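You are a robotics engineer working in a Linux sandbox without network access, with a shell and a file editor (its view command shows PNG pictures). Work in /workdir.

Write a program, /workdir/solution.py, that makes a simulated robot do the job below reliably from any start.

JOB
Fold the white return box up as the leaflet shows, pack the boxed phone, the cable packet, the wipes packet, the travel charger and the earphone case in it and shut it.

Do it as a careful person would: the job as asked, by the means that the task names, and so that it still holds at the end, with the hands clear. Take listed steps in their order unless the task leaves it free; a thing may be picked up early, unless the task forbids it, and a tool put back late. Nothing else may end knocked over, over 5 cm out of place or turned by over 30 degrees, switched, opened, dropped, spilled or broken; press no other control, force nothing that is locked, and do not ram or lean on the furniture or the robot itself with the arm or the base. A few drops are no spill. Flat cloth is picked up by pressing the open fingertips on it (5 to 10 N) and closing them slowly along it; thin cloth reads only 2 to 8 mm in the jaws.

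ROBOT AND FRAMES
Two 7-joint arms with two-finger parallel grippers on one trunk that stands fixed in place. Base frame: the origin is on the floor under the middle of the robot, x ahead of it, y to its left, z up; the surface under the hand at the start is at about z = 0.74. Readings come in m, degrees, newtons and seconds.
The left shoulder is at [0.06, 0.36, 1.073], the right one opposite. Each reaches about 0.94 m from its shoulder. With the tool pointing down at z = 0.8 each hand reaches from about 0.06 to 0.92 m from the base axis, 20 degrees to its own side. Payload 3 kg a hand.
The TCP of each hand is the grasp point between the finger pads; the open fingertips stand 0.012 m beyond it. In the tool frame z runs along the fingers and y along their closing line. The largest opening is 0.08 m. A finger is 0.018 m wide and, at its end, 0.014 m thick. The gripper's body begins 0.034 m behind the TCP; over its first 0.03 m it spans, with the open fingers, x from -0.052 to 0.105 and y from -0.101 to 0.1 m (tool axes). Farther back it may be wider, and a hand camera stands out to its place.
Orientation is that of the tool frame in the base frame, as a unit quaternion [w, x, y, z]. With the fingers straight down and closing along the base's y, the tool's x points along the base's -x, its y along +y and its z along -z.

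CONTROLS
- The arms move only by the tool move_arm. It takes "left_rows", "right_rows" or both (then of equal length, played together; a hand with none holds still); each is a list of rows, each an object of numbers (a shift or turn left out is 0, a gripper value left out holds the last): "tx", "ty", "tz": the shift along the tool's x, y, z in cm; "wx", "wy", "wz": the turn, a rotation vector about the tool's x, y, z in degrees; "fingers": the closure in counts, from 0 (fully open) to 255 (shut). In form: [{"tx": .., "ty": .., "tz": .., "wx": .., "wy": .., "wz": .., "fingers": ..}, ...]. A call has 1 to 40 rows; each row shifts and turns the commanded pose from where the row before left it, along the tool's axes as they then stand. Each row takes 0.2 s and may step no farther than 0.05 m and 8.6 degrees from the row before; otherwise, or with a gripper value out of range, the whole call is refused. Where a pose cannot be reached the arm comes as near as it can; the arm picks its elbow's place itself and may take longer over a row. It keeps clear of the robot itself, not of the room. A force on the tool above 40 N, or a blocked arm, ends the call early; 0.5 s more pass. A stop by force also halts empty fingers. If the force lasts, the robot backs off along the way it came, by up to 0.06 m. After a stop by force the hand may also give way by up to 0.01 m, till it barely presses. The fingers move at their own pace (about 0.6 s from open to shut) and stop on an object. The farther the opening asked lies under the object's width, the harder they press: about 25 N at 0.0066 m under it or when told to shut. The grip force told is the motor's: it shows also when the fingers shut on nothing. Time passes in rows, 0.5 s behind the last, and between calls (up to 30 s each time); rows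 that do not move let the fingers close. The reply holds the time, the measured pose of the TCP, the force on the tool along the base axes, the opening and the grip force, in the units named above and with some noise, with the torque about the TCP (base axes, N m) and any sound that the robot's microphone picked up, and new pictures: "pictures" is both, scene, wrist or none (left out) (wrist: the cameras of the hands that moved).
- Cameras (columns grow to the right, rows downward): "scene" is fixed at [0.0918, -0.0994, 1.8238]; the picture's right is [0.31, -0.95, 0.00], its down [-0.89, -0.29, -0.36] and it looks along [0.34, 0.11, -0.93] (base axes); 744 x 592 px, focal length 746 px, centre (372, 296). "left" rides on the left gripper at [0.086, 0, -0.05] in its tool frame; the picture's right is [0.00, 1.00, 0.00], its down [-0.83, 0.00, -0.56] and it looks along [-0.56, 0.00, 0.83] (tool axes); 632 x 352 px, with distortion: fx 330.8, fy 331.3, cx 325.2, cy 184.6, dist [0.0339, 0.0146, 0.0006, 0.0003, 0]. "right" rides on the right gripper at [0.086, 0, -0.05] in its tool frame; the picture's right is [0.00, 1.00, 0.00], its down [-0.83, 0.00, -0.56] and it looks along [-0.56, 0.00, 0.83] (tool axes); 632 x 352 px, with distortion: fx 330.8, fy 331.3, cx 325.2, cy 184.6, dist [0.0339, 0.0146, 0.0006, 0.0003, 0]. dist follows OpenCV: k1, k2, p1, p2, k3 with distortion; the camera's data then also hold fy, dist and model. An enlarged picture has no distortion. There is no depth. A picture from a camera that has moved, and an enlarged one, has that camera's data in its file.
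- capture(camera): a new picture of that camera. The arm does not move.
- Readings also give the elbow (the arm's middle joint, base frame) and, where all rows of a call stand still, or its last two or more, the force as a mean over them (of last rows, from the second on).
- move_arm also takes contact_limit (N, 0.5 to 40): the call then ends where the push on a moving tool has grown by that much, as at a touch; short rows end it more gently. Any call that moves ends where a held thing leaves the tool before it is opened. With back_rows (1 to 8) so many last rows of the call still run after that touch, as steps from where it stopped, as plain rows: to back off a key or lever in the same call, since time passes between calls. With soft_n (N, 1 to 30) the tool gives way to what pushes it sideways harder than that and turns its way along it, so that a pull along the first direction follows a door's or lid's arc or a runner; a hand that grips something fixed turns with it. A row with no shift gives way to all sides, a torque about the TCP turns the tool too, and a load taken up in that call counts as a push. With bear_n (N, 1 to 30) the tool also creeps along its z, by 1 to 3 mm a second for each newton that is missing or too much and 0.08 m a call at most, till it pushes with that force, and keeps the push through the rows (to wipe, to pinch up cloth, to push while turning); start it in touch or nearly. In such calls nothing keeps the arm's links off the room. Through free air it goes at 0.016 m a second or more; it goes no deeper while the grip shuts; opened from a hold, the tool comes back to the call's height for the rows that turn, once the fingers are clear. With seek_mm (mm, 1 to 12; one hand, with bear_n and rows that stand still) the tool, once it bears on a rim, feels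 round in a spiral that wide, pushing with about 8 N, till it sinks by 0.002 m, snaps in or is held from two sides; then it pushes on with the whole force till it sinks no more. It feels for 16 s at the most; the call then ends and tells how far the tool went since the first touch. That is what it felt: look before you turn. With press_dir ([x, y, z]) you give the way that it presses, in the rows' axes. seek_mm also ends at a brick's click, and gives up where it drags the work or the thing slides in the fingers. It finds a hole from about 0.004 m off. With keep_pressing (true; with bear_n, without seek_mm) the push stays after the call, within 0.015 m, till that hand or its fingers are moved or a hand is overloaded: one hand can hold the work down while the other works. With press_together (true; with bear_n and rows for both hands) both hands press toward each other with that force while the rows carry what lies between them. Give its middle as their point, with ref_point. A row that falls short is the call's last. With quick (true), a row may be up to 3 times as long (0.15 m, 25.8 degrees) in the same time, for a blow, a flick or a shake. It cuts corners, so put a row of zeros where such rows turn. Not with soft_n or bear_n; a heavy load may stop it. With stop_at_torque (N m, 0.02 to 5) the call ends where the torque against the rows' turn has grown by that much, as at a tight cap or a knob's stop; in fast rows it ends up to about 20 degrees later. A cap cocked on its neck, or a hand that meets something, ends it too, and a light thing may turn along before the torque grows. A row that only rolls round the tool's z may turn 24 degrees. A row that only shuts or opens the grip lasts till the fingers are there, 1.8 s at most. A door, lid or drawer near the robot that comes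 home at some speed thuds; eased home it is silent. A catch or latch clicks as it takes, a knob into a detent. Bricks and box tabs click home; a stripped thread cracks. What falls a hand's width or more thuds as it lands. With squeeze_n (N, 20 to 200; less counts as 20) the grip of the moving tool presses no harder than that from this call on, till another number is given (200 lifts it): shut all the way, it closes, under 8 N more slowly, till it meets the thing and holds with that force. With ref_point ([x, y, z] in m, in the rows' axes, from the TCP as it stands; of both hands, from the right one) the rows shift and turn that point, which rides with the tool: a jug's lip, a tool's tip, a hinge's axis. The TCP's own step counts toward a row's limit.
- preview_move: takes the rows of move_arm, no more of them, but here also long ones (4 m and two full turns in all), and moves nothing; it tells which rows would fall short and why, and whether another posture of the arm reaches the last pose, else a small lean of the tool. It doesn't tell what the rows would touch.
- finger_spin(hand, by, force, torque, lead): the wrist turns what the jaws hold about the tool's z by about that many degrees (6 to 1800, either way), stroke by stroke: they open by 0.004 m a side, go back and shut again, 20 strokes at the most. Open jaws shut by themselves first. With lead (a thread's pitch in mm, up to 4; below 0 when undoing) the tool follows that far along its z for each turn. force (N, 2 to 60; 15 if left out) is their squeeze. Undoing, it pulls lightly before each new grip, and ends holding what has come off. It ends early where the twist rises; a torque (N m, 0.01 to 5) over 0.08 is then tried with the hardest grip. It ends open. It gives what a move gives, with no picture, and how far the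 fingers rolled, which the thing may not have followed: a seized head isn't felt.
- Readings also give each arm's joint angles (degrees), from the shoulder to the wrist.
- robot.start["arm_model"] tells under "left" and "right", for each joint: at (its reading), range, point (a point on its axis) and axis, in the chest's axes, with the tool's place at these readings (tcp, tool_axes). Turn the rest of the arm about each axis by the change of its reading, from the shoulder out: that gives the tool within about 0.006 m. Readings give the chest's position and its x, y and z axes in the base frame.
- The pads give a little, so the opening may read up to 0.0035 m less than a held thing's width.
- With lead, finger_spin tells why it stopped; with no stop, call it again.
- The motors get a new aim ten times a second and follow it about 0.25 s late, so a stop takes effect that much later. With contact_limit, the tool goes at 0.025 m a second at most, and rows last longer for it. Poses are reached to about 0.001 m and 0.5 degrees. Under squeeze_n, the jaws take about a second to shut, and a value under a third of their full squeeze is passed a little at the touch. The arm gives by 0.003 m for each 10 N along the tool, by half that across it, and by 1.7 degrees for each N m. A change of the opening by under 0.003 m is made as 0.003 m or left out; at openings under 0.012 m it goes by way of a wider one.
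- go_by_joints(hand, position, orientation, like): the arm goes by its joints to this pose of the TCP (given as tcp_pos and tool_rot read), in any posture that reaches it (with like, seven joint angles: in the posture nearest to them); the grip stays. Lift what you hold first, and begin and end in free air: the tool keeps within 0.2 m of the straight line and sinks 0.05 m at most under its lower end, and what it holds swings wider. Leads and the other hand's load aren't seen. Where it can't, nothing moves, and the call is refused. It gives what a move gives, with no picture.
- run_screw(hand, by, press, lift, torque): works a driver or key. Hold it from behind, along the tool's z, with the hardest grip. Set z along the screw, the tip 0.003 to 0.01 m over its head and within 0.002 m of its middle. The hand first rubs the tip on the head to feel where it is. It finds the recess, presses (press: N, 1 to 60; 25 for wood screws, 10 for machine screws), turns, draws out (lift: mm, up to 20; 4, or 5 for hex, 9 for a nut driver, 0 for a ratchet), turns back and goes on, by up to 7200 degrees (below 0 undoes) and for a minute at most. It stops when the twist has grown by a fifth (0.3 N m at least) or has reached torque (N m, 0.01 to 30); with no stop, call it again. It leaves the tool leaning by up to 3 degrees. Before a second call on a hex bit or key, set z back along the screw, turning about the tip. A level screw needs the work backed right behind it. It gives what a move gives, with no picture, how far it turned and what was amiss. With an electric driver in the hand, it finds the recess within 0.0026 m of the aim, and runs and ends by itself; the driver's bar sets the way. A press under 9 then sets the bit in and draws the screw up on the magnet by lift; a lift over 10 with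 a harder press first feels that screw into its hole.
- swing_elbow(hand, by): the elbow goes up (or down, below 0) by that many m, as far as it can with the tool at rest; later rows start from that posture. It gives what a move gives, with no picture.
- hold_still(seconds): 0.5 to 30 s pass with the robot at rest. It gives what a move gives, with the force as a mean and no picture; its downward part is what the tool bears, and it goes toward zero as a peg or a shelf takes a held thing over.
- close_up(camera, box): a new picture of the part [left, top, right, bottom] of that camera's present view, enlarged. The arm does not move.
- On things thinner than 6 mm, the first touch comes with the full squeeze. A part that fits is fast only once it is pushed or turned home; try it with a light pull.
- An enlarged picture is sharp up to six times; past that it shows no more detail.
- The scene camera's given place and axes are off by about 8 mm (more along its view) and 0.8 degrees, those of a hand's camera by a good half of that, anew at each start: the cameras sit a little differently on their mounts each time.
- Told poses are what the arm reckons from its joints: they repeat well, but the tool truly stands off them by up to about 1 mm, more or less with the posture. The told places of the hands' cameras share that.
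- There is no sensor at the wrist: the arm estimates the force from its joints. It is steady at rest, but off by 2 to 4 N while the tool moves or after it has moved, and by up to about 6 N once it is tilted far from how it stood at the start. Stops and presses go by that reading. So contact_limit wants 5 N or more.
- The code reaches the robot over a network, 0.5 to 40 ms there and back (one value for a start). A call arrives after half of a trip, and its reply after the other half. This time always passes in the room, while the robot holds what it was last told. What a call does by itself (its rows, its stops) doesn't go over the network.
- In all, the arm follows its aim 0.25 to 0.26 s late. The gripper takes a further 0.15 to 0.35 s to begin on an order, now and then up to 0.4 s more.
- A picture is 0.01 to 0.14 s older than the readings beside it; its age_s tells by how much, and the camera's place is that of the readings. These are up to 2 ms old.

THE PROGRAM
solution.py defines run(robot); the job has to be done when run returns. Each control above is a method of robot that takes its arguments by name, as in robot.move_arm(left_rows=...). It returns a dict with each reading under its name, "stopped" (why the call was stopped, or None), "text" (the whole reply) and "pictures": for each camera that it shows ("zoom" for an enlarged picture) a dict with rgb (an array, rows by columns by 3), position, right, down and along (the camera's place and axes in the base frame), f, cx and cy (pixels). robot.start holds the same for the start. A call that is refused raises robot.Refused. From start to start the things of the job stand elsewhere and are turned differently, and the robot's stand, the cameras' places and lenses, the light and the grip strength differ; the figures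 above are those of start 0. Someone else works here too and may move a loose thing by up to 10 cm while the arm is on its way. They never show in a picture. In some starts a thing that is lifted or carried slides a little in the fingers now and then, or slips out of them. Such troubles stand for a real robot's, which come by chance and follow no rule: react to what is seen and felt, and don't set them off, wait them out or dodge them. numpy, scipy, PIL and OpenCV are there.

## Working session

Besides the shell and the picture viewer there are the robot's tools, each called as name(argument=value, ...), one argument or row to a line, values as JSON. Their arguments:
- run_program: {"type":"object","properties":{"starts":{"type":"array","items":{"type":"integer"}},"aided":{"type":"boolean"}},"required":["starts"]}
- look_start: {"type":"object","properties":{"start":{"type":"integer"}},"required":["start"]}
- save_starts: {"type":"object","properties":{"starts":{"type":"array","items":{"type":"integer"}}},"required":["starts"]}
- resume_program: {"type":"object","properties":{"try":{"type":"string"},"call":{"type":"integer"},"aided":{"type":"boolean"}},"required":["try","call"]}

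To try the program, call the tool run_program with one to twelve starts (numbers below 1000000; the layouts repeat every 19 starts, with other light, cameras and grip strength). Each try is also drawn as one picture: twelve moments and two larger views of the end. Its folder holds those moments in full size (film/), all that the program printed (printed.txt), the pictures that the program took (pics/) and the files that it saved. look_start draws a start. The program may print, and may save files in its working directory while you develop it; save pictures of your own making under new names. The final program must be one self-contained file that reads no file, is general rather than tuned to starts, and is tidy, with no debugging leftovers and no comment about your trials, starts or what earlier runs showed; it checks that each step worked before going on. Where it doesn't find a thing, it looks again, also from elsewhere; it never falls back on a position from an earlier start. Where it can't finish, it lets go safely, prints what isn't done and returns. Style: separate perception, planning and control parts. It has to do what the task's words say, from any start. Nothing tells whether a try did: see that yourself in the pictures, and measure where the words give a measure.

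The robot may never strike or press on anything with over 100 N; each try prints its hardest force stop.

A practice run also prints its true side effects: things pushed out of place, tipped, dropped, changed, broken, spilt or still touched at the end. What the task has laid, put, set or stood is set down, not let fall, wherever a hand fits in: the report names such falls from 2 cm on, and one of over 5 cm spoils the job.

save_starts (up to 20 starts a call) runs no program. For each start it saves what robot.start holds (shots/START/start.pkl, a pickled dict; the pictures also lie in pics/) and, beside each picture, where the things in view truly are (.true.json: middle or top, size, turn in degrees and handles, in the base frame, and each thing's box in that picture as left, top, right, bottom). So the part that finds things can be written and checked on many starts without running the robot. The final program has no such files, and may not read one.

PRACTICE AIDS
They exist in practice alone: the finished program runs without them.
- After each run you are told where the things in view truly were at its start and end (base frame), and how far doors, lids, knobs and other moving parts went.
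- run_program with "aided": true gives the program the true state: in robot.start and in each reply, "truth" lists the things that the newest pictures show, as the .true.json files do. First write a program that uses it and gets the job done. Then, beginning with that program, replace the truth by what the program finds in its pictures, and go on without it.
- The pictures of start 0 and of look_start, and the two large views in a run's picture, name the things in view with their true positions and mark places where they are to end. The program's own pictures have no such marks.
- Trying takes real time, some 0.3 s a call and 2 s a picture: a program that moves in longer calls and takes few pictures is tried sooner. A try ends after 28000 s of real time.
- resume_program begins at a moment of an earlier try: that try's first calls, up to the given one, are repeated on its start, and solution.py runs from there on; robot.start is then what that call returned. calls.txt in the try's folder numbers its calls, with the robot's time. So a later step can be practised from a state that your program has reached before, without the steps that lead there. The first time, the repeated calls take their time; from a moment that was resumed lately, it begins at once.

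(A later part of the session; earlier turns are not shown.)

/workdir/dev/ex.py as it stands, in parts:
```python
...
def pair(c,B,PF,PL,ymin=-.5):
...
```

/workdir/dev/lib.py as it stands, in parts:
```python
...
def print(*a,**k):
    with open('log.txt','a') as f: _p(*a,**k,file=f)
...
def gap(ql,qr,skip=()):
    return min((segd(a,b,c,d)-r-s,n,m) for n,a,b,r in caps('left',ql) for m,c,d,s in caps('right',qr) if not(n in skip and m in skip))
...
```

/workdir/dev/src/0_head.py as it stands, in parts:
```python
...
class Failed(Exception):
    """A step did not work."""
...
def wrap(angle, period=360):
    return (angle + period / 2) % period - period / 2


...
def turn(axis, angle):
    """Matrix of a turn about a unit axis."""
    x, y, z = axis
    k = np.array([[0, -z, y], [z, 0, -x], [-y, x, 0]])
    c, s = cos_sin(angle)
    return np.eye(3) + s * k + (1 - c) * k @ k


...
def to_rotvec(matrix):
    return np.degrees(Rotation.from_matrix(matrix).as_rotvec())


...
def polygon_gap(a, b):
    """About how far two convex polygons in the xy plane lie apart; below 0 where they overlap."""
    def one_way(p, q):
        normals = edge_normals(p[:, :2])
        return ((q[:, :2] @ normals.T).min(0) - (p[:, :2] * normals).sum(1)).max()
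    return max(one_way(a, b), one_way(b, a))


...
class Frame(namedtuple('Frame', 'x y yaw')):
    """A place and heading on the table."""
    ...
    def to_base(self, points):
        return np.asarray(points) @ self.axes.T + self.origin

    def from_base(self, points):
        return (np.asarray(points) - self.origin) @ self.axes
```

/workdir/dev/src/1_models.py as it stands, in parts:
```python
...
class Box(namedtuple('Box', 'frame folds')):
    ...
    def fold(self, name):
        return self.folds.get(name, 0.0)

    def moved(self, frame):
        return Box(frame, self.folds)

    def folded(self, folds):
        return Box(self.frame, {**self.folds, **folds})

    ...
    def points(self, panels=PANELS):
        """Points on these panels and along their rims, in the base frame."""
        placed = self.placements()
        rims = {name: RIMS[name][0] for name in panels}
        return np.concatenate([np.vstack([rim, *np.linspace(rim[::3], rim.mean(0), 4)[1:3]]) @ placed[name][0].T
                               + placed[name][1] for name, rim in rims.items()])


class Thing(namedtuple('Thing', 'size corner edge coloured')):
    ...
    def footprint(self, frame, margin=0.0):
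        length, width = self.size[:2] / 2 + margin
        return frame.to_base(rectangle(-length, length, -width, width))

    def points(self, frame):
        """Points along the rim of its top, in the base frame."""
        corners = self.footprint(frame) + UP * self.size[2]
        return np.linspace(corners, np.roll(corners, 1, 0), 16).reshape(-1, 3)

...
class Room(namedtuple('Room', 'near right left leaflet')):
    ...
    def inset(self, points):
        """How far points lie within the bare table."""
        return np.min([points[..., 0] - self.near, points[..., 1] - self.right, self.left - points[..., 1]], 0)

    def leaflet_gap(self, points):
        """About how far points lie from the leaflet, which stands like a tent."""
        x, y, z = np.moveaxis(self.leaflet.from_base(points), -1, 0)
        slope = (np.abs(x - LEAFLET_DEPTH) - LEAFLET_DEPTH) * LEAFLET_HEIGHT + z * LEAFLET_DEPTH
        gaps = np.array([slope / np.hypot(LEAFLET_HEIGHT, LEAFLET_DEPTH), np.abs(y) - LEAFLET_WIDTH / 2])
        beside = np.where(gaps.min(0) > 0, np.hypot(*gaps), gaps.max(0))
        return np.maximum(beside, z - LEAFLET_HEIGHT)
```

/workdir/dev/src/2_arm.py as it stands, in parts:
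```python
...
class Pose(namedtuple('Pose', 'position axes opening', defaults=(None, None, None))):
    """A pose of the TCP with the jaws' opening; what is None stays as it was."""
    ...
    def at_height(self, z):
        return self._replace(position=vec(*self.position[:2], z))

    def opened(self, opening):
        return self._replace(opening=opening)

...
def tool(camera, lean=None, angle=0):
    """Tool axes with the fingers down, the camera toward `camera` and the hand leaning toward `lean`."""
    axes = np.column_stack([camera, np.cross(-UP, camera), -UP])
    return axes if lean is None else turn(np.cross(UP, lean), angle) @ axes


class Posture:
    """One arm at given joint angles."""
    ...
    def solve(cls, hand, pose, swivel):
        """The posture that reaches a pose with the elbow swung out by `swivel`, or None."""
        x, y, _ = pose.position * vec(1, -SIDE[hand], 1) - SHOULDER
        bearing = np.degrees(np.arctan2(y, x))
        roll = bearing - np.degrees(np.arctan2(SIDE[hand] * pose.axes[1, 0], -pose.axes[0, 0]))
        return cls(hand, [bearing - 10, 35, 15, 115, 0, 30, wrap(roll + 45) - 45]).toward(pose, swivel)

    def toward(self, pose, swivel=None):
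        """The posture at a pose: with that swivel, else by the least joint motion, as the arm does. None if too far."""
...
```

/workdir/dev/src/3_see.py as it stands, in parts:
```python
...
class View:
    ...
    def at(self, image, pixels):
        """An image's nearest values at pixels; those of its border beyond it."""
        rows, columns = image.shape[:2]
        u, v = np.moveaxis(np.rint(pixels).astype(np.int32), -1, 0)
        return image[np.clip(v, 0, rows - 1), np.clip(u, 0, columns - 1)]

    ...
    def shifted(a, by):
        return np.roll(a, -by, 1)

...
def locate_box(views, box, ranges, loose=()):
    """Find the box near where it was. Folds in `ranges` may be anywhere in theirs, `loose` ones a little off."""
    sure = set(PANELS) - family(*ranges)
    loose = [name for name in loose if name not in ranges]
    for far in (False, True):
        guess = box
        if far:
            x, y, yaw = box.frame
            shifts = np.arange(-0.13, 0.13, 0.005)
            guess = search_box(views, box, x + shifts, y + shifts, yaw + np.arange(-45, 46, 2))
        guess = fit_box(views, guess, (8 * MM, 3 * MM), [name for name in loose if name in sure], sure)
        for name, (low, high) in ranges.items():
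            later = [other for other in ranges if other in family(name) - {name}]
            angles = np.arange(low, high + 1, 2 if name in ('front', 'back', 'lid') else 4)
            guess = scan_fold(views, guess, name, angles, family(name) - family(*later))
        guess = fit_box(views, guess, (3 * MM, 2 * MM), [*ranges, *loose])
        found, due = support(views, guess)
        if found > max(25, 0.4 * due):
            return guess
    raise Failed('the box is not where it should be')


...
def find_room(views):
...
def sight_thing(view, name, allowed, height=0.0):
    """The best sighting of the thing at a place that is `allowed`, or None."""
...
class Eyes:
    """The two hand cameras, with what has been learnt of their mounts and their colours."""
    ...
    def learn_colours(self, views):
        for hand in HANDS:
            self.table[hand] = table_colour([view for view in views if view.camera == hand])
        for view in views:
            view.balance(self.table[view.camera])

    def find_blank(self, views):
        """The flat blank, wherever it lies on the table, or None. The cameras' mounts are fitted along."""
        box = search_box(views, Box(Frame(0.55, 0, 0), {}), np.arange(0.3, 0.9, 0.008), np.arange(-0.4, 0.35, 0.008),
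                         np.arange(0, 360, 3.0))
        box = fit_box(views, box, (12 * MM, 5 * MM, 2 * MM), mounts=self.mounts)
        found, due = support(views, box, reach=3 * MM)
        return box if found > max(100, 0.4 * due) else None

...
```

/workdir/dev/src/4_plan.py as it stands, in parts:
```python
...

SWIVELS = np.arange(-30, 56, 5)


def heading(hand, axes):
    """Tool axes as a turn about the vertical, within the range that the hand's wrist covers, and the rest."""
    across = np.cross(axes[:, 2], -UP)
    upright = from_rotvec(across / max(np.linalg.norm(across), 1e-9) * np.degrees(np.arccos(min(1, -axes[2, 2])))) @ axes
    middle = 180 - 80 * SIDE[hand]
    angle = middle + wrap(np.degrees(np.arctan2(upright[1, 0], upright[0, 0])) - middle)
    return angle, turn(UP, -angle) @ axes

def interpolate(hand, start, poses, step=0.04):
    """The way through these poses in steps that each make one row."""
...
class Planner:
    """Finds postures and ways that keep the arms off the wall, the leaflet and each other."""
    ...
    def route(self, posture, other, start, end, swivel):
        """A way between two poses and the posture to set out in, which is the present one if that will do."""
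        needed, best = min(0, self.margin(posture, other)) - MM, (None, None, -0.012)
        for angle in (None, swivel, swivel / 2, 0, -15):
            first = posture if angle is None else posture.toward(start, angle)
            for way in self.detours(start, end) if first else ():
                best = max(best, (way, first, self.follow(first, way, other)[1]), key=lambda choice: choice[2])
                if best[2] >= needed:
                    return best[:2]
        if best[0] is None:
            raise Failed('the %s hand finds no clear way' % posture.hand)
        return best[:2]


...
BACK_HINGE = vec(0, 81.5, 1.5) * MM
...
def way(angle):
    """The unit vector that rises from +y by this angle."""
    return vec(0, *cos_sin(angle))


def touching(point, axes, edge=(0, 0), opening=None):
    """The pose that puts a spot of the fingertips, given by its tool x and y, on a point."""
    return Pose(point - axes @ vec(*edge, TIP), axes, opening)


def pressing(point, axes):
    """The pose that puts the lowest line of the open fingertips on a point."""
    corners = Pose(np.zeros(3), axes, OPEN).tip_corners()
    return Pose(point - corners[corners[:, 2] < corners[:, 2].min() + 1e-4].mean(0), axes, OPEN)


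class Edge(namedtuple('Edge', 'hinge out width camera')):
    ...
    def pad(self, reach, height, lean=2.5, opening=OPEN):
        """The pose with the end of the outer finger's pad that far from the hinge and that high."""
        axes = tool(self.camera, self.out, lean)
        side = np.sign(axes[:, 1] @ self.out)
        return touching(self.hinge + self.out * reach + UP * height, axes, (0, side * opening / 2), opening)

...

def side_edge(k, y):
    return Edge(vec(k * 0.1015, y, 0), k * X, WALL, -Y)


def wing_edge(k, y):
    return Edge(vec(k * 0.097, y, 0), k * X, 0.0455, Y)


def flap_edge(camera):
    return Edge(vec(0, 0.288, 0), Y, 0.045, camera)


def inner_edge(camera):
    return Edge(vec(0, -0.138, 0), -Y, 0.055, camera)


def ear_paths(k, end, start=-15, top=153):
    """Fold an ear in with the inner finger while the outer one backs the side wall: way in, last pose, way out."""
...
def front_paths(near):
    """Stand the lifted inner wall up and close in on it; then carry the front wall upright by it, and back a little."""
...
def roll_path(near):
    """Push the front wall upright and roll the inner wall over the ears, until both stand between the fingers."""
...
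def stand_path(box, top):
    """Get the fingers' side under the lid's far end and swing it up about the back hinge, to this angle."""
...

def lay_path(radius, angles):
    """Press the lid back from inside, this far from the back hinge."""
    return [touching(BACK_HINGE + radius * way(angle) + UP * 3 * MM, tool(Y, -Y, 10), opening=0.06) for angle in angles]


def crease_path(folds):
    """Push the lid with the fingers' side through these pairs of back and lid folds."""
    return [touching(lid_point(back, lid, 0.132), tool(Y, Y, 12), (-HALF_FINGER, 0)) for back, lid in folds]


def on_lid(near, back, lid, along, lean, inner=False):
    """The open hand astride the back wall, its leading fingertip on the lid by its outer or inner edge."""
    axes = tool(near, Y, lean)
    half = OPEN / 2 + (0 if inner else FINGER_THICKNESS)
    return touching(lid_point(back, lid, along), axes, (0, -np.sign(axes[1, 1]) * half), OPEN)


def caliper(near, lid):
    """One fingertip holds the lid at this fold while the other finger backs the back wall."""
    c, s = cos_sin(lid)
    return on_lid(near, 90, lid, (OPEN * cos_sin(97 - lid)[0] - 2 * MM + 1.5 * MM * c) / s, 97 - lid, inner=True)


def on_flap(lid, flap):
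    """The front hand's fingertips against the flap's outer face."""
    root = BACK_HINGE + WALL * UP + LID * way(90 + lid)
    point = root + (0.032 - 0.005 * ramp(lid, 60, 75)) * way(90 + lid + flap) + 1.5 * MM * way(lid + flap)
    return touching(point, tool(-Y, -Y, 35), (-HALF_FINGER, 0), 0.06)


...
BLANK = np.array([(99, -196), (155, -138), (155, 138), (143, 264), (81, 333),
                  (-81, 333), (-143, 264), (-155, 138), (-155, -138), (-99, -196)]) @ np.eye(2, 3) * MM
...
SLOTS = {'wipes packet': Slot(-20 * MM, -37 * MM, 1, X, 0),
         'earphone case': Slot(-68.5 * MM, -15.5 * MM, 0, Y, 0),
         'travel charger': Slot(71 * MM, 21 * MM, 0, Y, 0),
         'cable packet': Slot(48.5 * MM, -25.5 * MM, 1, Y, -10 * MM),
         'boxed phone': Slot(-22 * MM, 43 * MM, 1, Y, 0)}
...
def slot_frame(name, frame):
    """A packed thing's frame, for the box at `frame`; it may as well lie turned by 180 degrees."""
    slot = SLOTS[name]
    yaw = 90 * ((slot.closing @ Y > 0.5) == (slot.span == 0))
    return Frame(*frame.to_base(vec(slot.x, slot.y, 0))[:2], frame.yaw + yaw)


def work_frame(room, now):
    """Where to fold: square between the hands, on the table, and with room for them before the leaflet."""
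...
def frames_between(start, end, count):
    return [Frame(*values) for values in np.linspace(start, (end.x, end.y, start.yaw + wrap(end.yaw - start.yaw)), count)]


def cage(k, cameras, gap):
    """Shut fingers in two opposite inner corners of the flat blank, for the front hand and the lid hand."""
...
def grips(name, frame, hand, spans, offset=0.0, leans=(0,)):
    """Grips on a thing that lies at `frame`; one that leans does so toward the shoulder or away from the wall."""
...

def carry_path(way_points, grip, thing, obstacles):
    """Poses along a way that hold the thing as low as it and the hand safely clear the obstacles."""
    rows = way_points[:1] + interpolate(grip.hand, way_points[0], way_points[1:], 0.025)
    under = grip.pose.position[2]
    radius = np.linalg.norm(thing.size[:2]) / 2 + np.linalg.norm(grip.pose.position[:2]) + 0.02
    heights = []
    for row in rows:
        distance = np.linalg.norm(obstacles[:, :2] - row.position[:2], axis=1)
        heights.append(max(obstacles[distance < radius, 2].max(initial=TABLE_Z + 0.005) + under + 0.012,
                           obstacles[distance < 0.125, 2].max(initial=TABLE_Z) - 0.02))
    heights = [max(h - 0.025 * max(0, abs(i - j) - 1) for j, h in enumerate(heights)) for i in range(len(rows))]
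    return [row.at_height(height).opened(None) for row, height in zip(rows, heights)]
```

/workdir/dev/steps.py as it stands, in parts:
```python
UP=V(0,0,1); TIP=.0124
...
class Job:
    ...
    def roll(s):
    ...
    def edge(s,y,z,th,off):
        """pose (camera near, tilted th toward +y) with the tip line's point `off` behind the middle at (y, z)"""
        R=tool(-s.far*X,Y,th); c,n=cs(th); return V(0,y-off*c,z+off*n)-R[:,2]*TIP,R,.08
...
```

View /workdir/start0/pics/000_scene.png

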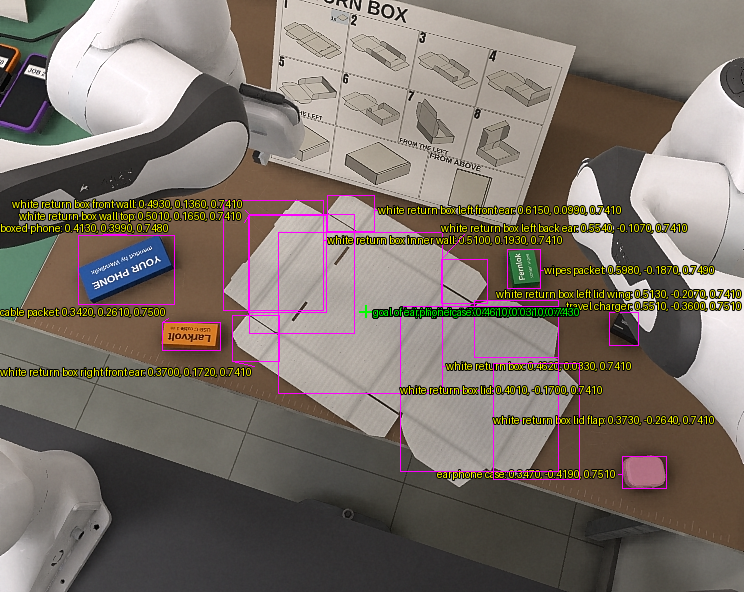

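```bash
cd /workdir; ls runs/049_start16 runs/048_start8 | head -60; tail -45 runs/049_start16/solution.py 2>/dev/null; head -12 runs/049_start16/calls.txt | cut -c1-200; grep -h joints runs/039_start8/trace.txt | cut -c1-60; grep -B1 -h joints runs/039_start8/trace.txt | cut -c1-12; df -h /workdir | tail -1
```

```text
runs/048_start8:
calls.txt
film
film.png
log.txt
pics
printed.txt
solution.py
trace.txt

runs/049_start16:
calls.txt
film
film.png
joints.txt
log.txt
pics
printed.txt
solution.py
trace.txt
truth.json
    def crease(s):
        L=s.L; R=tool(Y,Y,12); down=lambda b,f,rho=.115:s.tipat(*s.onlid(b,f,rho),R)
        s.standlid()
        s.go(L,[down(90,f,.132) for f in np.linspace(5,45,7)]); s.wait(3); s.look('  45',L,'scene')
        s.go(L,[down(b,f,.132) for b,f in((90,35),(90,25),(75,22),(60,22),(45,20),(30,20))]); s.look('  rel',L,'scene')
    def caliper(s,f):
        th=97-f; c,n=cs(f); rho=(.08*cs(th)[0]-.002+.0015*c)/n
        return s.edge(*s.onlid(90,f,rho),th,-.04)
    def shut(s):
        F,L=s.F,s.L
        A=lambda b,f,rho,th:s.edge(*s.onlid(b,f,rho),th,-.0535)
        a=A(30,20,.135,35); s.go(L,[(s.at(L)[0]+V(0,.02,.09),None),(V(0,a[0][1],.25),tool(-s.far*X,Y,15)),(a[0]+V(0,.01,.04),a[1],.08),a])
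        s.go(L,[A(b,20+(b-30)/6,.135,35) for b in np.linspace(30,90,8)]+[A(90,36,.12,36),A(90,41,.10,40),A(90,45,.085,45)]); s.look('  45',L,'scene')
        p=s.meas(F)[0]; s.go(F,[(p+UP*.003,None),(p+V(0,-.03,.008),None),(V(0,-.14,.11),None,.06)])
        s.go(L,[(s.caliper(50)[0]+Y*.004,s.caliper(50)[1]),s.caliper(56)],step=.01); s.look('  56',L,'scene')
        s.tuck()
    def tuck(s):
        F,L=s.F,s.L; H=.0815; Q=tool(-Y,-Y,35)
        def face(f,phi,r=.032):
            c,n=cs(f); a,b=cs(f+phi); return s.tipat(H-.1535*n-r*b+.0015*a,.0545+.1535*c+r*a+.0015*b,Q)
        s.go(F,[(face(56,55)[0]+V(0,-.02,.012),Q),face(56,55)])
        for path in ([(56,60),(56,70),(56,80),(56,90),(56,98),(56,105)],[(58,107),(60,108),(63,108),(66,108)],[(69,108),(72,107),(75,106)]):
            s.go(F,[face(f,phi,.032-.005*np.clip((f-60)/15,0,1)) for f,phi in path],L,[s.caliper(f) for f,phi in path]); s.look('  %d'%path[-1][0],L,'scene')
        s.go(F,[(s.at(F)[0]+V(0,-.004,0),None),(s.at(F)[0]+V(0,-.04,.01),None)],L,[s.caliper(77),s.caliper(79)]); s.look('  79',L,'scene')
        for f in (85,90,93): s.go(L,[s.caliper(f)],step=.004); s.look('  %d'%f,L,'scene')
        s.wait(5); s.go(L,[(s.at(L)[0]+V(0,.003,.005),None)]); s.up(L,.15); s.look('  up',L,'scene'); s.wait(20); s.look('end')
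import json
def run(robot):
    s=Job(robot); F,L=s.F,s.L; near=-s.far*X; b=s.b
    sg={'left':1,'right':-1}; W=lambda t:tool(-X,X,t)
    b.go(**{h:[(V(.36,.25*sg[h],1.2),W(10),.08)] for h in sg}); [b.shot(h) for h in sg]; b.shot('scene')
    b.go(**{h:[(V(.45,.33*sg[h],1.15),W(0),.08)] for h in sg}); [b.shot(h) for h in sg]
    s.c,s.B=flatpose(b.T); json.dump({'c':list(s.c),'B':s.B.tolist(),'T':b.T},open('truth.json','w'))
    try:
      for h,y,o in((F,-.1,-Y),(L,.2,Y)):
        for p,R in((V(0,y,.2),tool(o)),(V(0,y,.12)+o*.05,tool(o)),(V(0,y,.16)+near*.1,tool(near)),(V(0,y,.2),tool(o)),(V(0,y,.2)-near*.0,tool(-near)),(V(0,y,.2),tool(o))):
            s.go(h,[(p,R)]); b.shot(h)
        b.go(**{h:[(V(.45,.33*sg[h],1.1),W(0),.08)]})
      h=F
      for tilt,N in((0,8),(15,8),(15,4)):
        s.locate(('scene','right')); R=tool(-Y,-Y,tilt); s.go(h,[(V(0,0,.08),R)])
        C=np.array([R@V(a,k,TIP) for a in(-.009,.009) for k in(-.05,.05)]); p=V(0,0,.003)-C[C[:,2]<C[:,2].min()+1e-4].mean(0)
        s.go(h,[(p+UP*.01,R),(p+UP*.003,R)]); f0=b.force(h); s.go(h,[(p-UP*N/2700,R)],step=.002); print('press',b.force(h)-f0); b.angles()
        s.go(h,[(p-UP*N/2700+near*.02,R)],step=.005); print('drag',b.force(h)-f0); s.up(h,.12); s.look('dragged',h)
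    except RuntimeError: s.look('failed')
1 0.1 s capture
2 2.0 s move_arm
3 2.1 s capture
4 2.1 s capture
5 2.2 s capture
6 3.5 s move_arm
7 3.6 s capture
8 3.6 s capture
9 6.8 s move_arm
10 6.8 s capture
11 8.0 s move_arm
12 8.0 s capture
3 222.4 l  p 505 64 826 e -0.1 0.0 0.2 F -0 -4 -2 w79 sw51 m
7 226.8 l* p 497 -114 880 e 0.1 -0.3 0.2 F 0 -3 -2 w79 sw55 
2 220.0 l* p
3 222.4 l  p
--
6 225.4 l* p
7 226.8 l* p
/dev/vda        252G  2.0G   80G   3% /
```

```bash
cd /workdir; cat runs/048_start8/log.txt | cut -c1-260; cat runs/039_start8/log.txt | cut -c1-200 | head -60
```

```text
  hold [ 2.  -2.2 14.3] [ 1.9 -1.4 23.7] [  0.5  -0.5 -10.5]
  top t 346.6 p [ -0.5  90.3 198.8] F [-0.6 -0.4  1.1]   {'wall top': 87.4, 'inner': 91.8, 'front': 90.2, 'flap': 61.2, 'r side': 89.1, 'l side': 89.1, 'lid': 8.5, 'r be': 90.3, 'l be': 89.6, 'r wing': 85.6, 'l wing': 87.7, 'back': 84.1, 'X': 503.0, 'Y': -12.0
  45 t 352.0 p [ -0.5   1.  159.1] F [-0.3 -0.9  1.7]   {'lid': 43.7, 'back': 90.5}
  rel t 354.6 p [ -0.2 224.8 138.2] F [-2.2 -0.8  2. ]   {'flap': 72.7, 'lid': 20.5, 'back': 33.8, 'Z': 741.0}
  45 t 361.8 p [-0.4 69.3 86.9] F [-1.4 -0.5  2.7]   {'flap': 61.1, 'lid': 43.9, 'back': 90.5}
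  56 t 364.6 p [-0.8 62.7 78.3] F [-0.   0.6  0.7]   {'lid': 50.8, 'r wing': 87.0, 'Y': -4.0}
  56 t 367.4 p [-0.7 62.5 78.5] F [-0.3  2.3  2.2]   {'flap': 110.2, 'lid': 55.3, 'back': 87.5}
  66 t 368.8 p [-1.1 56.4 75.5] F [-0.1  1.7  2.2]   {'flap': 116.7, 'lid': 63.7, 'back': 89.3}
  75 t 369.9 p [-1.  51.8 72.2] F [-0.3  2.2  3.3]   {'lid': 71.7, 'back': 90.5}
  79 t 371.0 p [-0.8 50.1 70.3] F [0.4 0.4 3.1]   {'flap': 96.7, 'lid': 77.3}
  85 t 371.9 p [-0.8 47.2 66.3] F [ 0.4 -0.9  3.8]   {'flap': 94.5, 'lid': 84.3}
  90 t 372.7 p [-0.9 45.6 63. ] F [-0.9 -0.   3.3]   {'flap': 90.6, 'lid': 89.6}
  93 t 373.4 p [-0.9 45.2 62.5] F [1.2 0.9 5.9]   {'flap': 88.2, 'lid': 92.0}
  up t 381.1 p [ -1.1  47.5 149.8] F [ 0.2 -2.8  0.3]   {}
end   {}
  hold [ 3.5 -5.6 13.1] [ 2.5 -5.7 24.6] [  0.9  -1.4 -12.4]
WING 1
  z0 0.3 edge 1.6 z 0.2 f0 -2.2 f 8.0 pre 4.1
  z0 0.3 edge -0.8 z 0.4 f0 -2.2 f 11.4 pre 4.7
  top t 241.2 p [ 92.4 206.5  49.2] F [13.   2.3  6.3]   {'wall top': 87.6, 'inner': 91.6, 'front': 89.5, 'r side': 89.1, 'l side': 89.1, 'r be': 90.4, 'l be': 89.8, 'r wing': 39.9} [[0.503, -0.013, 0
  rel t 242.9 p [109.8 206.3  65.2] F [-1.7 -1.7 -0.7]   {'wall top': 87.6, 'inner': 91.6, 'front': 89.5, 'r side': 89.1, 'l side': 89.1, 'r be': 90.4, 'l be': 89.7, 'r wing': 17.6} [[0.503, -0.013, 0
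  over t 253.4 p [ 27.1 234.6  33. ] F [-1.  -2.9  3.9]   {'wall top': 87.6, 'inner': 91.6, 'front': 89.5, 'r side': 89.1, 'l side': 89.1, 'r be': 90.4, 'l be': 89.7, 'r wing': 147.0} [[0.503, -0.013,
  rel t 255.2 p [ 81.7 235.7  82. ] F [-0.6 -0.9 -0.5]   {'wall top': 87.6, 'inner': 91.6, 'front': 89.5, 'r side': 89.1, 'l side': 89.1, 'r be': 90.4, 'l be': 89.7, 'r wing': 85.7} [[0.503, -0.013, 0
WING -1
  z0 0.5 edge 1.3 z 0.6 f0 -1.0 f 12.7 pre 3.8
  top t 264.0 p [-88.6 205.6  50. ] F [-2.2 -0.9  1.6]   {'wall top': 87.6, 'inner': 91.7, 'front': 89.5, 'r side': 89.1, 'l side': 89.1, 'r be': 90.4, 'l be': 89.7, 'r wing': 85.7, 'l wing': 11.0} [[
  rel t 265.7 p [-109.4  206.3   64.2] F [-1.2 -1.4  0. ]   {'wall top': 87.6, 'inner': 91.7, 'front': 89.5, 'r side': 89.1, 'l side': 89.1, 'r be': 90.4, 'l be': 89.7, 'r wing': 85.7, 'l wing': 11.0}
  over t 276.1 p [-27.2 234.8  32.3] F [-0.6 -0.4  5.1]   {'wall top': 87.5, 'inner': 91.7, 'front': 89.5, 'r side': 89.1, 'l side': 89.1, 'r be': 90.4, 'l be': 89.7, 'r wing': 85.7, 'l wing': 150.3} 
  rel t 277.9 p [-80.6 235.3  81.5] F [-1.4 -1.   0.4]   {'wall top': 87.5, 'inner': 91.7, 'front': 89.5, 'r side': 89.1, 'l side': 89.1, 'r be': 90.4, 'l be': 89.7, 'r wing': 85.7, 'l wing': 87.8} [[
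FLAP
  z0 0.4 edge 0.5 z 0.2 f0 -0.3 f 6.4 pre 3.0
  z0 0.4 edge -1.1 z 0.4 f0 -0.3 f 9.2 pre 4.4
  z0 0.4 edge -1.3 z 0.5 f0 -0.3 f 16.8 pre 7.2
  top t 290.3 p [ -0.2 281.7  51.3] F [-1.8 10.4  5.1]   {'wall top': 87.5, 'inner': 91.7, 'front': 89.5, 'flap': 43.1, 'r side': 89.1, 'l side': 89.1, 'r be': 90.3, 'l be': 89.7, 'r wing': 85.7, 'l w
  rel t 292.8 p [ -0.4 300.3  64.5] F [-1.2 -1.1  0.6]   {'wall top': 87.5, 'inner': 91.7, 'front': 89.5, 'flap': 19.2, 'r side': 89.1, 'l side': 89.1, 'r be': 90.3, 'l be': 89.7, 'r wing': 85.7, 'l w
  over t 305.6 p [ -0.5 266.4  29.2] F [-1.2 -1.   3.4]   {'wall top': 87.5, 'inner': 91.8, 'front': 89.5, 'flap': 153.8, 'r side': 89.1, 'l side': 89.1, 'r be': 90.3, 'l be': 89.7, 'r wing': 85.7, 'l
  rel t 307.5 p [ -0.5 320.8  81.5] F [-0.5 -0.6  0.9]   {'wall top': 87.5, 'inner': 91.8, 'front': 89.5, 'flap': 89.8, 'r side': 89.1, 'l side': 89.1, 'r be': 90.3, 'l be': 89.7, 'r wing': 85.6, 'l w
end   {'wall top': 87.5, 'inner': 91.8, 'front': 89.5, 'flap': 89.8, 'r side': 89.1, 'l side': 89.1, 'r be': 90.3, 'l be': 89.7, 'r wing': 85.6, 'l wing': 87.7} [[0.503, -0.012, 0.742], 177.0, 0]
```

```bash
cd /workdir; for r in 031 032 037; do echo == $r; sed "s/'//g; s/\[\[.*//" runs/${r}_start8/log.txt | cut -c1-330 | tail -42; done; sed -n '/^def run/,$p' runs/037_start8/solution.py; sed -n '/^def run/,$p' runs/048_start8/solution.py
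```

```text
== 031
OVER -1
  over t 59.8 p [-28.4  19.7  39.6] F [-6.2 -2.   7.3]   {l fe: -14.2, l side: 142.9, l be: -14.4, r side: 28.1} 
  rel t 61.5 p [-89.4  19.   88.7] F [-0.1  0.6  0.2]   {l side: 82.7, r side: 28.1} 
OVER 1
  over t 72.2 p [27.7 20.7 38.7] F [ 8. -0.  7.]   {l side: 82.7, r be: -18.4, r side: 144.4, r fe: -18.2} 
  rel t 73.9 p [90.1 19.6 87.4] F [-1.2  2.1 -0.4]   {l side: 82.7, r be: -4.4, r side: 83.5, r fe: -4.2} 
EAR 1
  ear t 87.3 p [ 92.2 -49.1  31.6] F [ 0.1  3.2 -4. ]   {l side: 82.7, r be: -4.4, wall top: 1.3, r side: 88.9, r fe: 153.2} 
  rel t 90.2 p [ 103.9 -103.7   88.3] F [ 1.5  2.1 -1.2]   {l side: 82.7, r be: -4.4, wall top: 1.3, r side: 83.0, r fe: 89.8} 
EAR -1
  ear t 104.2 p [-92.6 -50.   33.1] F [ 0.6  1.2 -1.1]   {l fe: 153.3, l side: 89.3, r be: -4.4, wall top: 1.3, r side: 83.0, r fe: 89.8} 
  rel t 107.2 p [-103.5 -104.5   88.4] F [ 0.1  1.3 -1.8]   {l fe: 89.7, l side: 81.6, r be: -4.4, wall top: 1.3, r side: 83.0, r fe: 89.8} 
end   {l fe: 89.7, l side: 81.6, r be: -4.4, wall top: 1.3, r side: 83.0, r fe: 89.8} 
  hold [ 2.8  2.5 15.4] [ 1.9  2.6 24.9] [  0.7   0.6 -10.5]
FRONT
  z0 0.5 edge -1.1 z 0.4 f0 -1.1 f 11.4
  top t 123.9 p [  -1.2 -137.2   57.5] F [ 0.8 -6.2  2.9]   {inner: 30.5, r be: -4.4, wall top: 17.6, r fe: 89.8, r side: 83.0, l side: 81.6, l fe: 89.7} 
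  rel t 125.2 p [  -0.  -157.1   26.9] F [ 0.8  1.1 -0.4]   {inner: 12.5, r be: -4.4, wall top: 5.1, r fe: 89.8, r side: 83.0, l side: 81.6, l fe: 89.7} 
  stand t 127.6 p [  -0.9 -107.1   51.8] F [ 0.1 -4.1  3.2]   {inner: 66.0, r be: -4.4, wall top: 16.1, front: 1.7, r fe: 89.8, r side: 83.0, l side: 81.6, l fe: 89.7} 
  pinch t 130.6 p [  -0.6 -140.2   48.9] F [-0.4 -0.1  2.5]   {inner: 75.4, r be: -4.4, wall top: 14.7, r fe: 89.8, r side: 83.0, l side: 81.6, l fe: 89.7} 
0.0025 26.1
  45 t 132.4 p [  -0.7 -124.8   86.6] F [-1.7 -2.7 -1.1]   {inner: 42.8, r be: -4.4, wall top: 8.4, front: 40.2, r fe: 89.8, r side: 83.0, l side: 81.6, l fe: 89.7} 
  88 t 134.1 p [ -0.4 -86.  106.4] F [-1.2 -2.9  9.9]   {inner: 9.9, r be: -4.4, wall top: 1.0, front: 82.5, r fe: 89.8, r side: 83.0, l side: 81.6, l fe: 89.7} 
  free t 140.7 p [  -0.1 -111.7  149. ] F [-0.7  2.   0. ]   {inner: 30.1, r be: -4.4, wall top: 5.2, front: 44.1, r fe: 89.8, r side: 82.9, l side: 81.6, l fe: 89.7} 
  hold [-0.9  1.3 13.2] [ 5.2  2.  31.4] [ -0.2   0.3 -12.3]
== 032
  60 t 150.6 p [ -0.1 -84.7  95.4] F [-0.8  1.4  1.1]   {inner: 55.4, wall top: 11.7, front: 84.2, l fe: 89.7, r fe: 89.8, r be: -4.4, r side: 82.9} 
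  90 t 151.8 p [  0.  -73.8  76.5] F [-0.9  2.4  2. ]   {wall top: 15.6, inner: 73.2, r fe: 89.8, r be: -4.4, r side: 82.9, l side: 81.6} 
  120 t 152.9 p [  0.3 -69.9  57.6] F [-1.5 -0.2  6.3]   {wall top: 15.8, inner: 102.9, r fe: 91.8, r be: -4.4, r side: 82.9, l side: 82.3, front: 90.6} 
  140 t 154.4 p [  0.2 -65.5  48.5] F [ 0.9  2.4 17.3]   {inner: 109.3, wall top: 21.0, front: 90.6, r fe: 91.2, r be: -4.4, r side: 83.5, l side: 83.3} 
  165 t 155.8 p [  0.  -68.4  41.6] F [ 0.6  9.4 25.3]   {inner: 113.6, wall top: 29.2, r be: -4.4, r side: 84.7, l side: 84.6, front: 89.4} 
  pinch t 157.5 p [ -0.  -72.8  34.7] F [-2.  11.6 11.9]   {inner: 116.3, wall top: 42.5, r be: -4.4, r side: 86.2, l side: 86.2, front: 89.5} 
0.0214 21.1
  open t 160.2 p [  0.7 -76.3  34.5] F [ 1.8  6.  -0.1]   {inner: 111.1, wall top: 41.1, r be: -4.4, r side: 87.5, l side: 87.5, front: 88.7} 
  up t 161.6 p [  0.5 -77.  120.2] F [ 1.6  2.8 -1.4]   {inner: 68.5, wall top: 24.7, r be: -4.4, r side: 83.8, l side: 82.9, front: 51.1} 
end   {inner: 68.5, wall top: 24.7, r be: -4.4, r side: 83.8, l side: 82.9, front: 51.1, r fe: 88.5} 
== 037
7.5 t 165.8 p [  0.6 -77.9  25. ] F [0.9 4.5 7.2]   {front: 90.5, inner: 120.4, wall top: 58.4, r be: -4.4, r side: 87.9, l side: 87.9} 
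   w 0.0096 6.8
z 0.016 t 168.4 p [  0.4 -77.9  24.6] F [ 3.2  0.8 21.8]   {front: 90.4, inner: 118.8, wall top: 60.4, r be: -4.4, r side: 88.0, l side: 88.0} 
   w 0.0093 6.8
t: 168.4|left_tcp_pos: [0.5052, 0.0646, 0.7646]|left_tool_rot: [0.002, 0.027, 1.0, 0.003]|left_ft_force: [-3.2, -0.6, 21.8]|left_mean force: [-3.22, -
z 0.013 t 170.8 p [  0.2 -78.1  24.2] F [ 4.9 -0.7 28.8]   {front: 90.1, inner: 113.4, wall top: 66.0, r be: -4.4, r side: 88.2, l side: 88.1} 
   w 0.0096 7.5
t: 170.8|left_tcp_pos: [0.5054, 0.0647, 0.7642]|left_tool_rot: [0.004, 0.027, 1.0, 0.003]|left_ft_force: [-4.9, 0.9, 28.8]|left_mean force: [-5.14, 1.
z 0.011 t 173.1 p [ -0.  -78.1  23.6] F [ 4.8 -0.2 27.5]   {front: 89.8, inner: 106.2, wall top: 73.3, r be: -4.4, r side: 88.5, l side: 88.5} 
   w 0.0099 8.6
t: 173.1|left_tcp_pos: [0.5056, 0.0647, 0.7636]|left_tool_rot: [0.004, 0.027, 1.0, 0.004]|left_ft_force: [-4.8, 0.4, 27.5]|left_mean force: [-5.9, 1.5
[11] t=174.4 heard: click, click
z 0.009 t 175.9 p [ -0.2 -78.5  22.5] F [ 3.  -3.2 34. ]   {front: 89.6, inner: 99.0, wall top: 81.4, back: -1.4, lid: 1.1, r be: -4.4, r side: 88.8, l side: 88.8} 
   w 0.0093 13.1
t: 175.9|left_tcp_pos: [0.5058, 0.0651, 0.7625]|left_tool_rot: [0.005, 0.024, 1.0, 0.005]|left_ft_force: [-2.8, 3.3, 34.0]|left_mean force: [-2.9, 3.3
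open t 178.3 p [  0.3 -78.5  22.9] F [-0.1  2.  -1.8]   {front: 89.5, inner: 98.4, wall top: 80.7, r be: -4.4, r side: 88.8, l side: 88.8} 
   w 0.0394 0.1
30 t 179.1 p [ -0.  -78.9  30.6] F [-1.7  1.1 -2. ]   {front: 89.5, inner: 98.4, wall top: 80.7, r be: -4.4, r side: 88.8, l side: 88.8} 
   w 0.0394 0.0
up t 180.4 p [ -0.5 -78.8 120.1] F [-0.7  1.7 -2.9]   {wall top: 80.7, inner: 98.4, front: 89.5, r be: -4.4, r side: 88.8, l side: 88.8} 
   w 0.0394 0.0
def run(robot):
    s=Job(robot); F,L=s.F,s.L; near=-s.far*X
    def look(say):
        s.b.T={}; s.look(say,F,'scene'); print('   w',s.b.last[F+'_gripper_width'],s.b.last[F+'_finger_force'])
    try:
        s.b.cmd[F]=s.world((V(0,-.0783,.0284),tool(near)))
        s.go(F,[(None,None,.015)]+[(None,None)]*3)
        s.go(F,[(V(0,-.079,.022),None,.0075)]+[(None,None)]*6); look('7.5')
        for z in (.016,.013,.011,.009):
            s.go(F,[(V(0,-.079,z),None)],step=.002); s.wait(1); look('z %.3f'%z); print(s.b.last['text'][:150].replace('\n','|'))
            if s.b.force(F)[2]>31: break
        s.go(F,[(None,None,.04)]+[(None,None)]*2); look('open')
        s.go(F,[(V(0,-.0783,.03),None)]); look('30')
        s.up(F,.12); look('up'); s.b.shot(F)
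    except RuntimeError: s.look('failed')
def run(robot):
    s=Job(robot); F,L=s.F,s.L; near=-s.far*X
    try:
        if robot.start['t']==0:
            s.swing(F,[(V(0,-.1,.1),tool(-Y,-Y,25))],55); s.swing(L,[(V(0,.33,.1),tool(Y))],20)
        s.resumed(F); s.c=V(.503,-.012,.74); s.B=Rz(177)
        s.hold(F,(0,-.080),tool(-Y,-Y,35),25,z=.056)
        s.crease(); s.shut()
    except RuntimeError: s.look('failed')
```

```bash
cd /workdir/dev/src; python3 - <<'EOF'
s=open('4_plan.py').read()
i=s.index('def carry_path(')
s=s[:i]+'''def carry_path(way_points, grip, thing, obstacles):
    """Poses along a way that hold the thing as low as it and the hand safely clear the obstacles."""
    rows = way_points[:1] + interpolate(grip.hand, way_points[0], way_points[1:], 0.025)
    under = grip.pose.position[2]
    radius = np.linalg.norm(thing.size[:2]) / 2 + np.linalg.norm(grip.pose.position[:2]) + 0.015
    heights = []
    for row in rows:
        distance = np.linalg.norm(obstacles[:, :2] - row.position[:2], axis=1)
        heights.append(max(obstacles[distance < radius, 2].max(initial=TABLE_Z + 0.005) + under + 0.012,
                           obstacles[distance < 0.125, 2].max(initial=TABLE_Z) - 0.02))
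    heights = [max(h - 0.025 * max(0, abs(i - j) - 1) for j, h in enumerate(heights)) for i in range(len(rows))]
    return [row.at_height(height).opened(None) for row, height in zip(rows, heights)]


def carry_ways(room, box, grip, thing, start, end, obstacles):
    """Ways to carry a thing, straight or past a side of the box: the low and short ones first."""
    middle = interpolate(grip.hand, start, [end], 0.02)
    middle = middle[len(middle) // 2]
    corners = [box.frame.to_base(vec(k * 0.19, y, 0)) for k in (1, -1) for y in (0.08, 0.2)]
    routes = [[start, end]] + [[start, middle._replace(position=c), end] for c in corners if room.inset(c) > 0.04]
    paths = [carry_path(route, grip, thing, obstacles) for route in routes]
    return sorted(paths, key=lambda path: sum(pose.position[2] - TABLE_Z for pose in path[:-1])
                  + 10 * max(pose.position[2] for pose in path))


def parking_places(room, name, frame, zones):
    """Free places for a thing, clear of these polygons; those near to it and easy to reach come first."""
    places = []
    for x, y in itertools.product(np.arange(room.near, 0.8, 0.02), np.arange(room.right + 0.13, room.left, 0.02)):
        corners = THINGS[name].footprint(Frame(x, y, frame.yaw))
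        if (room.inset(corners).min() > 0.02 and room.leaflet_gap(corners).min() > 0.08
                and all(polygon_gap(corners, zone) > 0.05 for zone in zones)):
            places.append(Frame(x, y, frame.yaw))
    return sorted(places, key=lambda p: np.hypot(p.x - frame.x, p.y - frame.y) + 3 * max(0, p.x - 0.65)
                  + 2 * max(0, room.right + 0.18 - p.y))
'''
s=s.replace('''def lay_path(radius, angles):
    """Press the lid back from inside, this far from the back hinge."""
    return [touching(BACK_HINGE + radius * way(angle) + UP * 3 * MM, tool(Y, -Y, 10), opening=0.06) for angle in angles]


''','')
s=s.replace('''def side_edge(k, y):''','''class Hold(namedtuple('Hold', 'y z camera lean force')):
    """Where and how hard the open fingertips press the box down; the hand leans toward its camera's side."""

    def pose(self, rise=0.0):
        """The pose at the spot; `rise` swings the spot up about the back hinge."""
        point = BACK_HINGE + turn(X, rise) @ (vec(0, self.y, self.z) - BACK_HINGE)
        return pressing(point, tool(self.camera, self.camera, self.lean))


ON_FLOOR = Hold(0, BOARD, Y, 25, 27)
ON_REAR_FLOOR = Hold(0.04, BOARD, Y, 25, 27)
ON_LID = Hold(0.165, BOARD, Y, 15, 27)
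ON_LID_ROOT = Hold(0.139, BOARD, -Y, 25, 27)
ON_WALL = Hold(-0.078, 0.057, -Y, 0, 30)
ON_WALL_LEANING = Hold(-0.08, 0.056, -Y, 35, 25)


def side_edge(k, y):''')
s=s.replace('''SWIVELS = np.arange(-30, 56, 5)
''','''SWIVELS = np.arange(-30, 56, 5)
TIGHT = -0.012  # the least margin that the arms may still move with
OUTLOOKS = [(0.45, 0.33, 1.15, 0), (0.36, 0.25, 1.2, 10), (0.33, 0.3, 1.1, 0), (0.42, 0.2, 1.25, 0)]


def outlook(hand, number=0):
    """A pose high over the hand's own side of the table, to look from and to wait in."""
    x, y, z, lean = OUTLOOKS[number]
    return Pose(vec(x, SIDE[hand] * y, z), tool(-X, X, lean), OPEN)
''').replace("(None, None, -0.012)","(None, None, TIGHT)")
open('4_plan.py','w').write(s)
EOF
cat > 5_arms.py <<'EOF'


# ======================================================================================
# Control: the arms
# ======================================================================================

def row_between(start, end):
    shift, twist = (end.position - start.position) @ start.axes * 100, to_rotvec(start.axes.T @ end.axes)
    row = dict(zip(('tx', 'ty', 'tz', 'wx', 'wy', 'wz'), map(float, (*shift, *twist))))
    if end.opening is not None:
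        row['fingers'] = int(round(255 * (1 - np.clip(end.opening / OPEN, 0, 1))))
    return row


class Arms:
    """Moves the hands through poses in the base frame and keeps the latest readings."""

    def __init__(self, robot):
        self.robot, self.readings, self.clicks = robot, robot.start, 0
        self.aims = {hand: self.pose(hand) for hand in HANDS}
        self.adrift = set()  # hands whose aim is known only roughly, since a stop

    def call(self, control, **arguments):
        try:
            reply = getattr(self.robot, control)(**arguments)
        except self.robot.Refused as refusal:
            raise Failed('%s was refused: %s' % (control, refusal))
        self.readings = {**self.readings, **reply}
        self.clicks += reply['text'].count('click')
        return reply

    def pose(self, hand):
        axes = Rotation.from_quat(np.roll(self.readings[hand + '_tool_rot'], -1)).as_matrix()
        return Pose(vec(*self.readings[hand + '_tcp_pos']), axes, self.readings[hand + '_gripper_width'])

    def posture(self, hand):
        return Posture(hand, self.readings[hand + '_joint angles'])

    def force(self, hand):
        return vec(*self.readings[hand + '_ft_force'])

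    def picture(self, hand):
        return self.call('capture', camera=hand)['pictures'][hand]

    def wait(self, seconds):
        self.call('hold_still', seconds=seconds)

    def attempt(self, ways, step=0.04, **options):
        """Move the hands together through their poses; return why they stopped early, or None."""
        poses = {hand: interpolate(hand, self.aims[hand], ways[hand], step) for hand in ways}
        count = max(map(len, poses.values()))
        for first in range(0, count, 40):
            for hand in ways:
                part = (poses[hand] + poses[hand][-1:] * count)[first:min(count, first + 40)]
                options[hand + '_rows'] = [row_between(*pair) for pair in zip([self.aims[hand]] + part, part)]
                self.aims[hand] = part[-1].opened(None)
            reply = self.call('move_arm', **options)
            reason = reply['stopped'] or ('out of reach' if 'out of reach' in reply['text'] else None)
            if reason:
                self.aims, self.adrift = {hand: self.pose(hand).opened(None) for hand in HANDS}, set(HANDS)
                return reason
        return None

    def move(self, ways, step=0.04, **options):
        reason = self.attempt(ways, step, **options)
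        if reason:
            raise Failed('the %s hand stopped: %s' % (' or '.join(ways), reason))

    def swing(self, posture):
        """Bring the arm into this posture with the tool where it is, unless it is nearly so already."""
        hand, aim = posture.hand, self.aims[posture.hand]
        now = self.posture(hand)
        change = np.abs(posture.joints - now.joints).max()
        if change < 10 and hand not in self.adrift:
            return
        quaternion = np.roll(Rotation.from_matrix(aim.axes).as_quat(), 1)
        for swivel in np.linspace(now.swivel(), posture.swivel(), 2 + int(change / 45))[1:]:
            like = (posture.toward(aim, swivel) or posture).joints
            reply = self.call('go_by_joints', hand=hand, position=aim.position.tolist(),
                              orientation=quaternion.tolist(), like=like.tolist())
            if reply['stopped']:
                self.aims[hand] = self.pose(hand)
                raise Failed('the %s arm stopped: %s' % (hand, reply['stopped']))
        self.adrift.discard(hand)
EOF
cat > 6_work.py <<'EOF'


# ======================================================================================
# Control: skills that all steps share
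# ======================================================================================

WIDE = 55  # the swivel that keeps an arm out of the other one's way


class Worker:
    """Keeps what is known of the table, and looks, travels and holds the box down."""

    def __init__(self, robot):
        self.arms = Arms(robot)
        self.eyes = Eyes(self.arms)
        self.room = self.planner = self.box = self.held = None
        self.things, self.packed = {}, []

    @property
    def front_hand(self):
        return 'left' if abs(wrap(self.box.frame.yaw)) > 90 else 'right'

    @property
    def lid_hand(self):
        return OTHER[self.front_hand]

    @property
    def near(self):
        """The box's x or -x, whichever points toward the robot."""
        return X * SIDE[self.front_hand]

    def insist(self, what, action, done=None, tries=3):
        """Do the action until it goes through and, if there is a test for that, until it is done."""
        for _ in range(tries):
            if done and done():
                return
            try:
                action()
                if not done:
                    return
            except Failed as failure:
                print('Trouble %s: %s.' % (what, failure))
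                self.let_go()
        if not (done and done()):
            raise Failed('no success in %s' % what)

    # ---- moving ----

    def in_base(self, poses):
        return [pose.to_base(self.box.frame) for pose in poses]

    def go(self, hand, poses, **options):
        """Move through poses given in the box frame."""
        self.arms.move({hand: self.in_base(poses)}, **options)

    def here(self, hand):
        return self.arms.pose(hand).from_base(self.box.frame)

    def felt(self, hand):
        return self.arms.force(hand) @ self.box.frame.axes

    def free_height(self):
        return self.box.points()[:, 2].max() + 0.06

    def rise(self, hand, height):
        aim, now = self.arms.aims[hand], self.arms.pose(hand)
        if aim.position[2] < height - MM:
            self.arms.move({hand: [Pose(now.position + UP * 2 * MM), Pose(now.position).at_height(height)]})

    def travel(self, hand, poses, swivel=20):
        """Go through free air to above the first of these poses, and into a posture that suits them all."""
        height, other = max(self.free_height(), TABLE_Z + 0.09), self.arms.posture(OTHER[hand])
        above = poses[0].at_height(max(height, poses[0].position[2]))
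        posture, margin = self.planner.posture(hand, [above, *poses], swivel, other)
        if margin < TIGHT:
            raise Failed('the %s arm has no room to work there' % hand)
        self.rise(hand, height)
        way_there, first = self.planner.route(self.arms.posture(hand), other, self.arms.aims[hand], above, swivel)
        self.arms.swing(first)
        self.arms.move({hand: way_there[1:]})
        self.arms.swing(posture)

    def approach(self, hand, poses):
        """Travel to above the first of these poses in the box frame."""
        self.travel(hand, self.in_base([pose for pose in poses if pose.position is not None]), WIDE)

    def retire(self, hand, number=0):
        if np.linalg.norm(self.arms.aims[hand].position - outlook(hand, number).position) > MM:
            self.travel(hand, [outlook(hand, number)], 10)

    def watch(self, hand):
        """Go to where the hand's camera sees the box from the hand's own side."""
        y, camera = (-0.13, -Y) if hand == self.front_hand else (0.28, Y)
        height = max(0.16, self.box.points()[:, 2].max() - TABLE_Z + 0.06)
        self.approach(hand, [Pose(vec(0, y, height), tool(camera), OPEN)])

    def let_go(self):
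        """Open both hands and take them up, clear of everything."""
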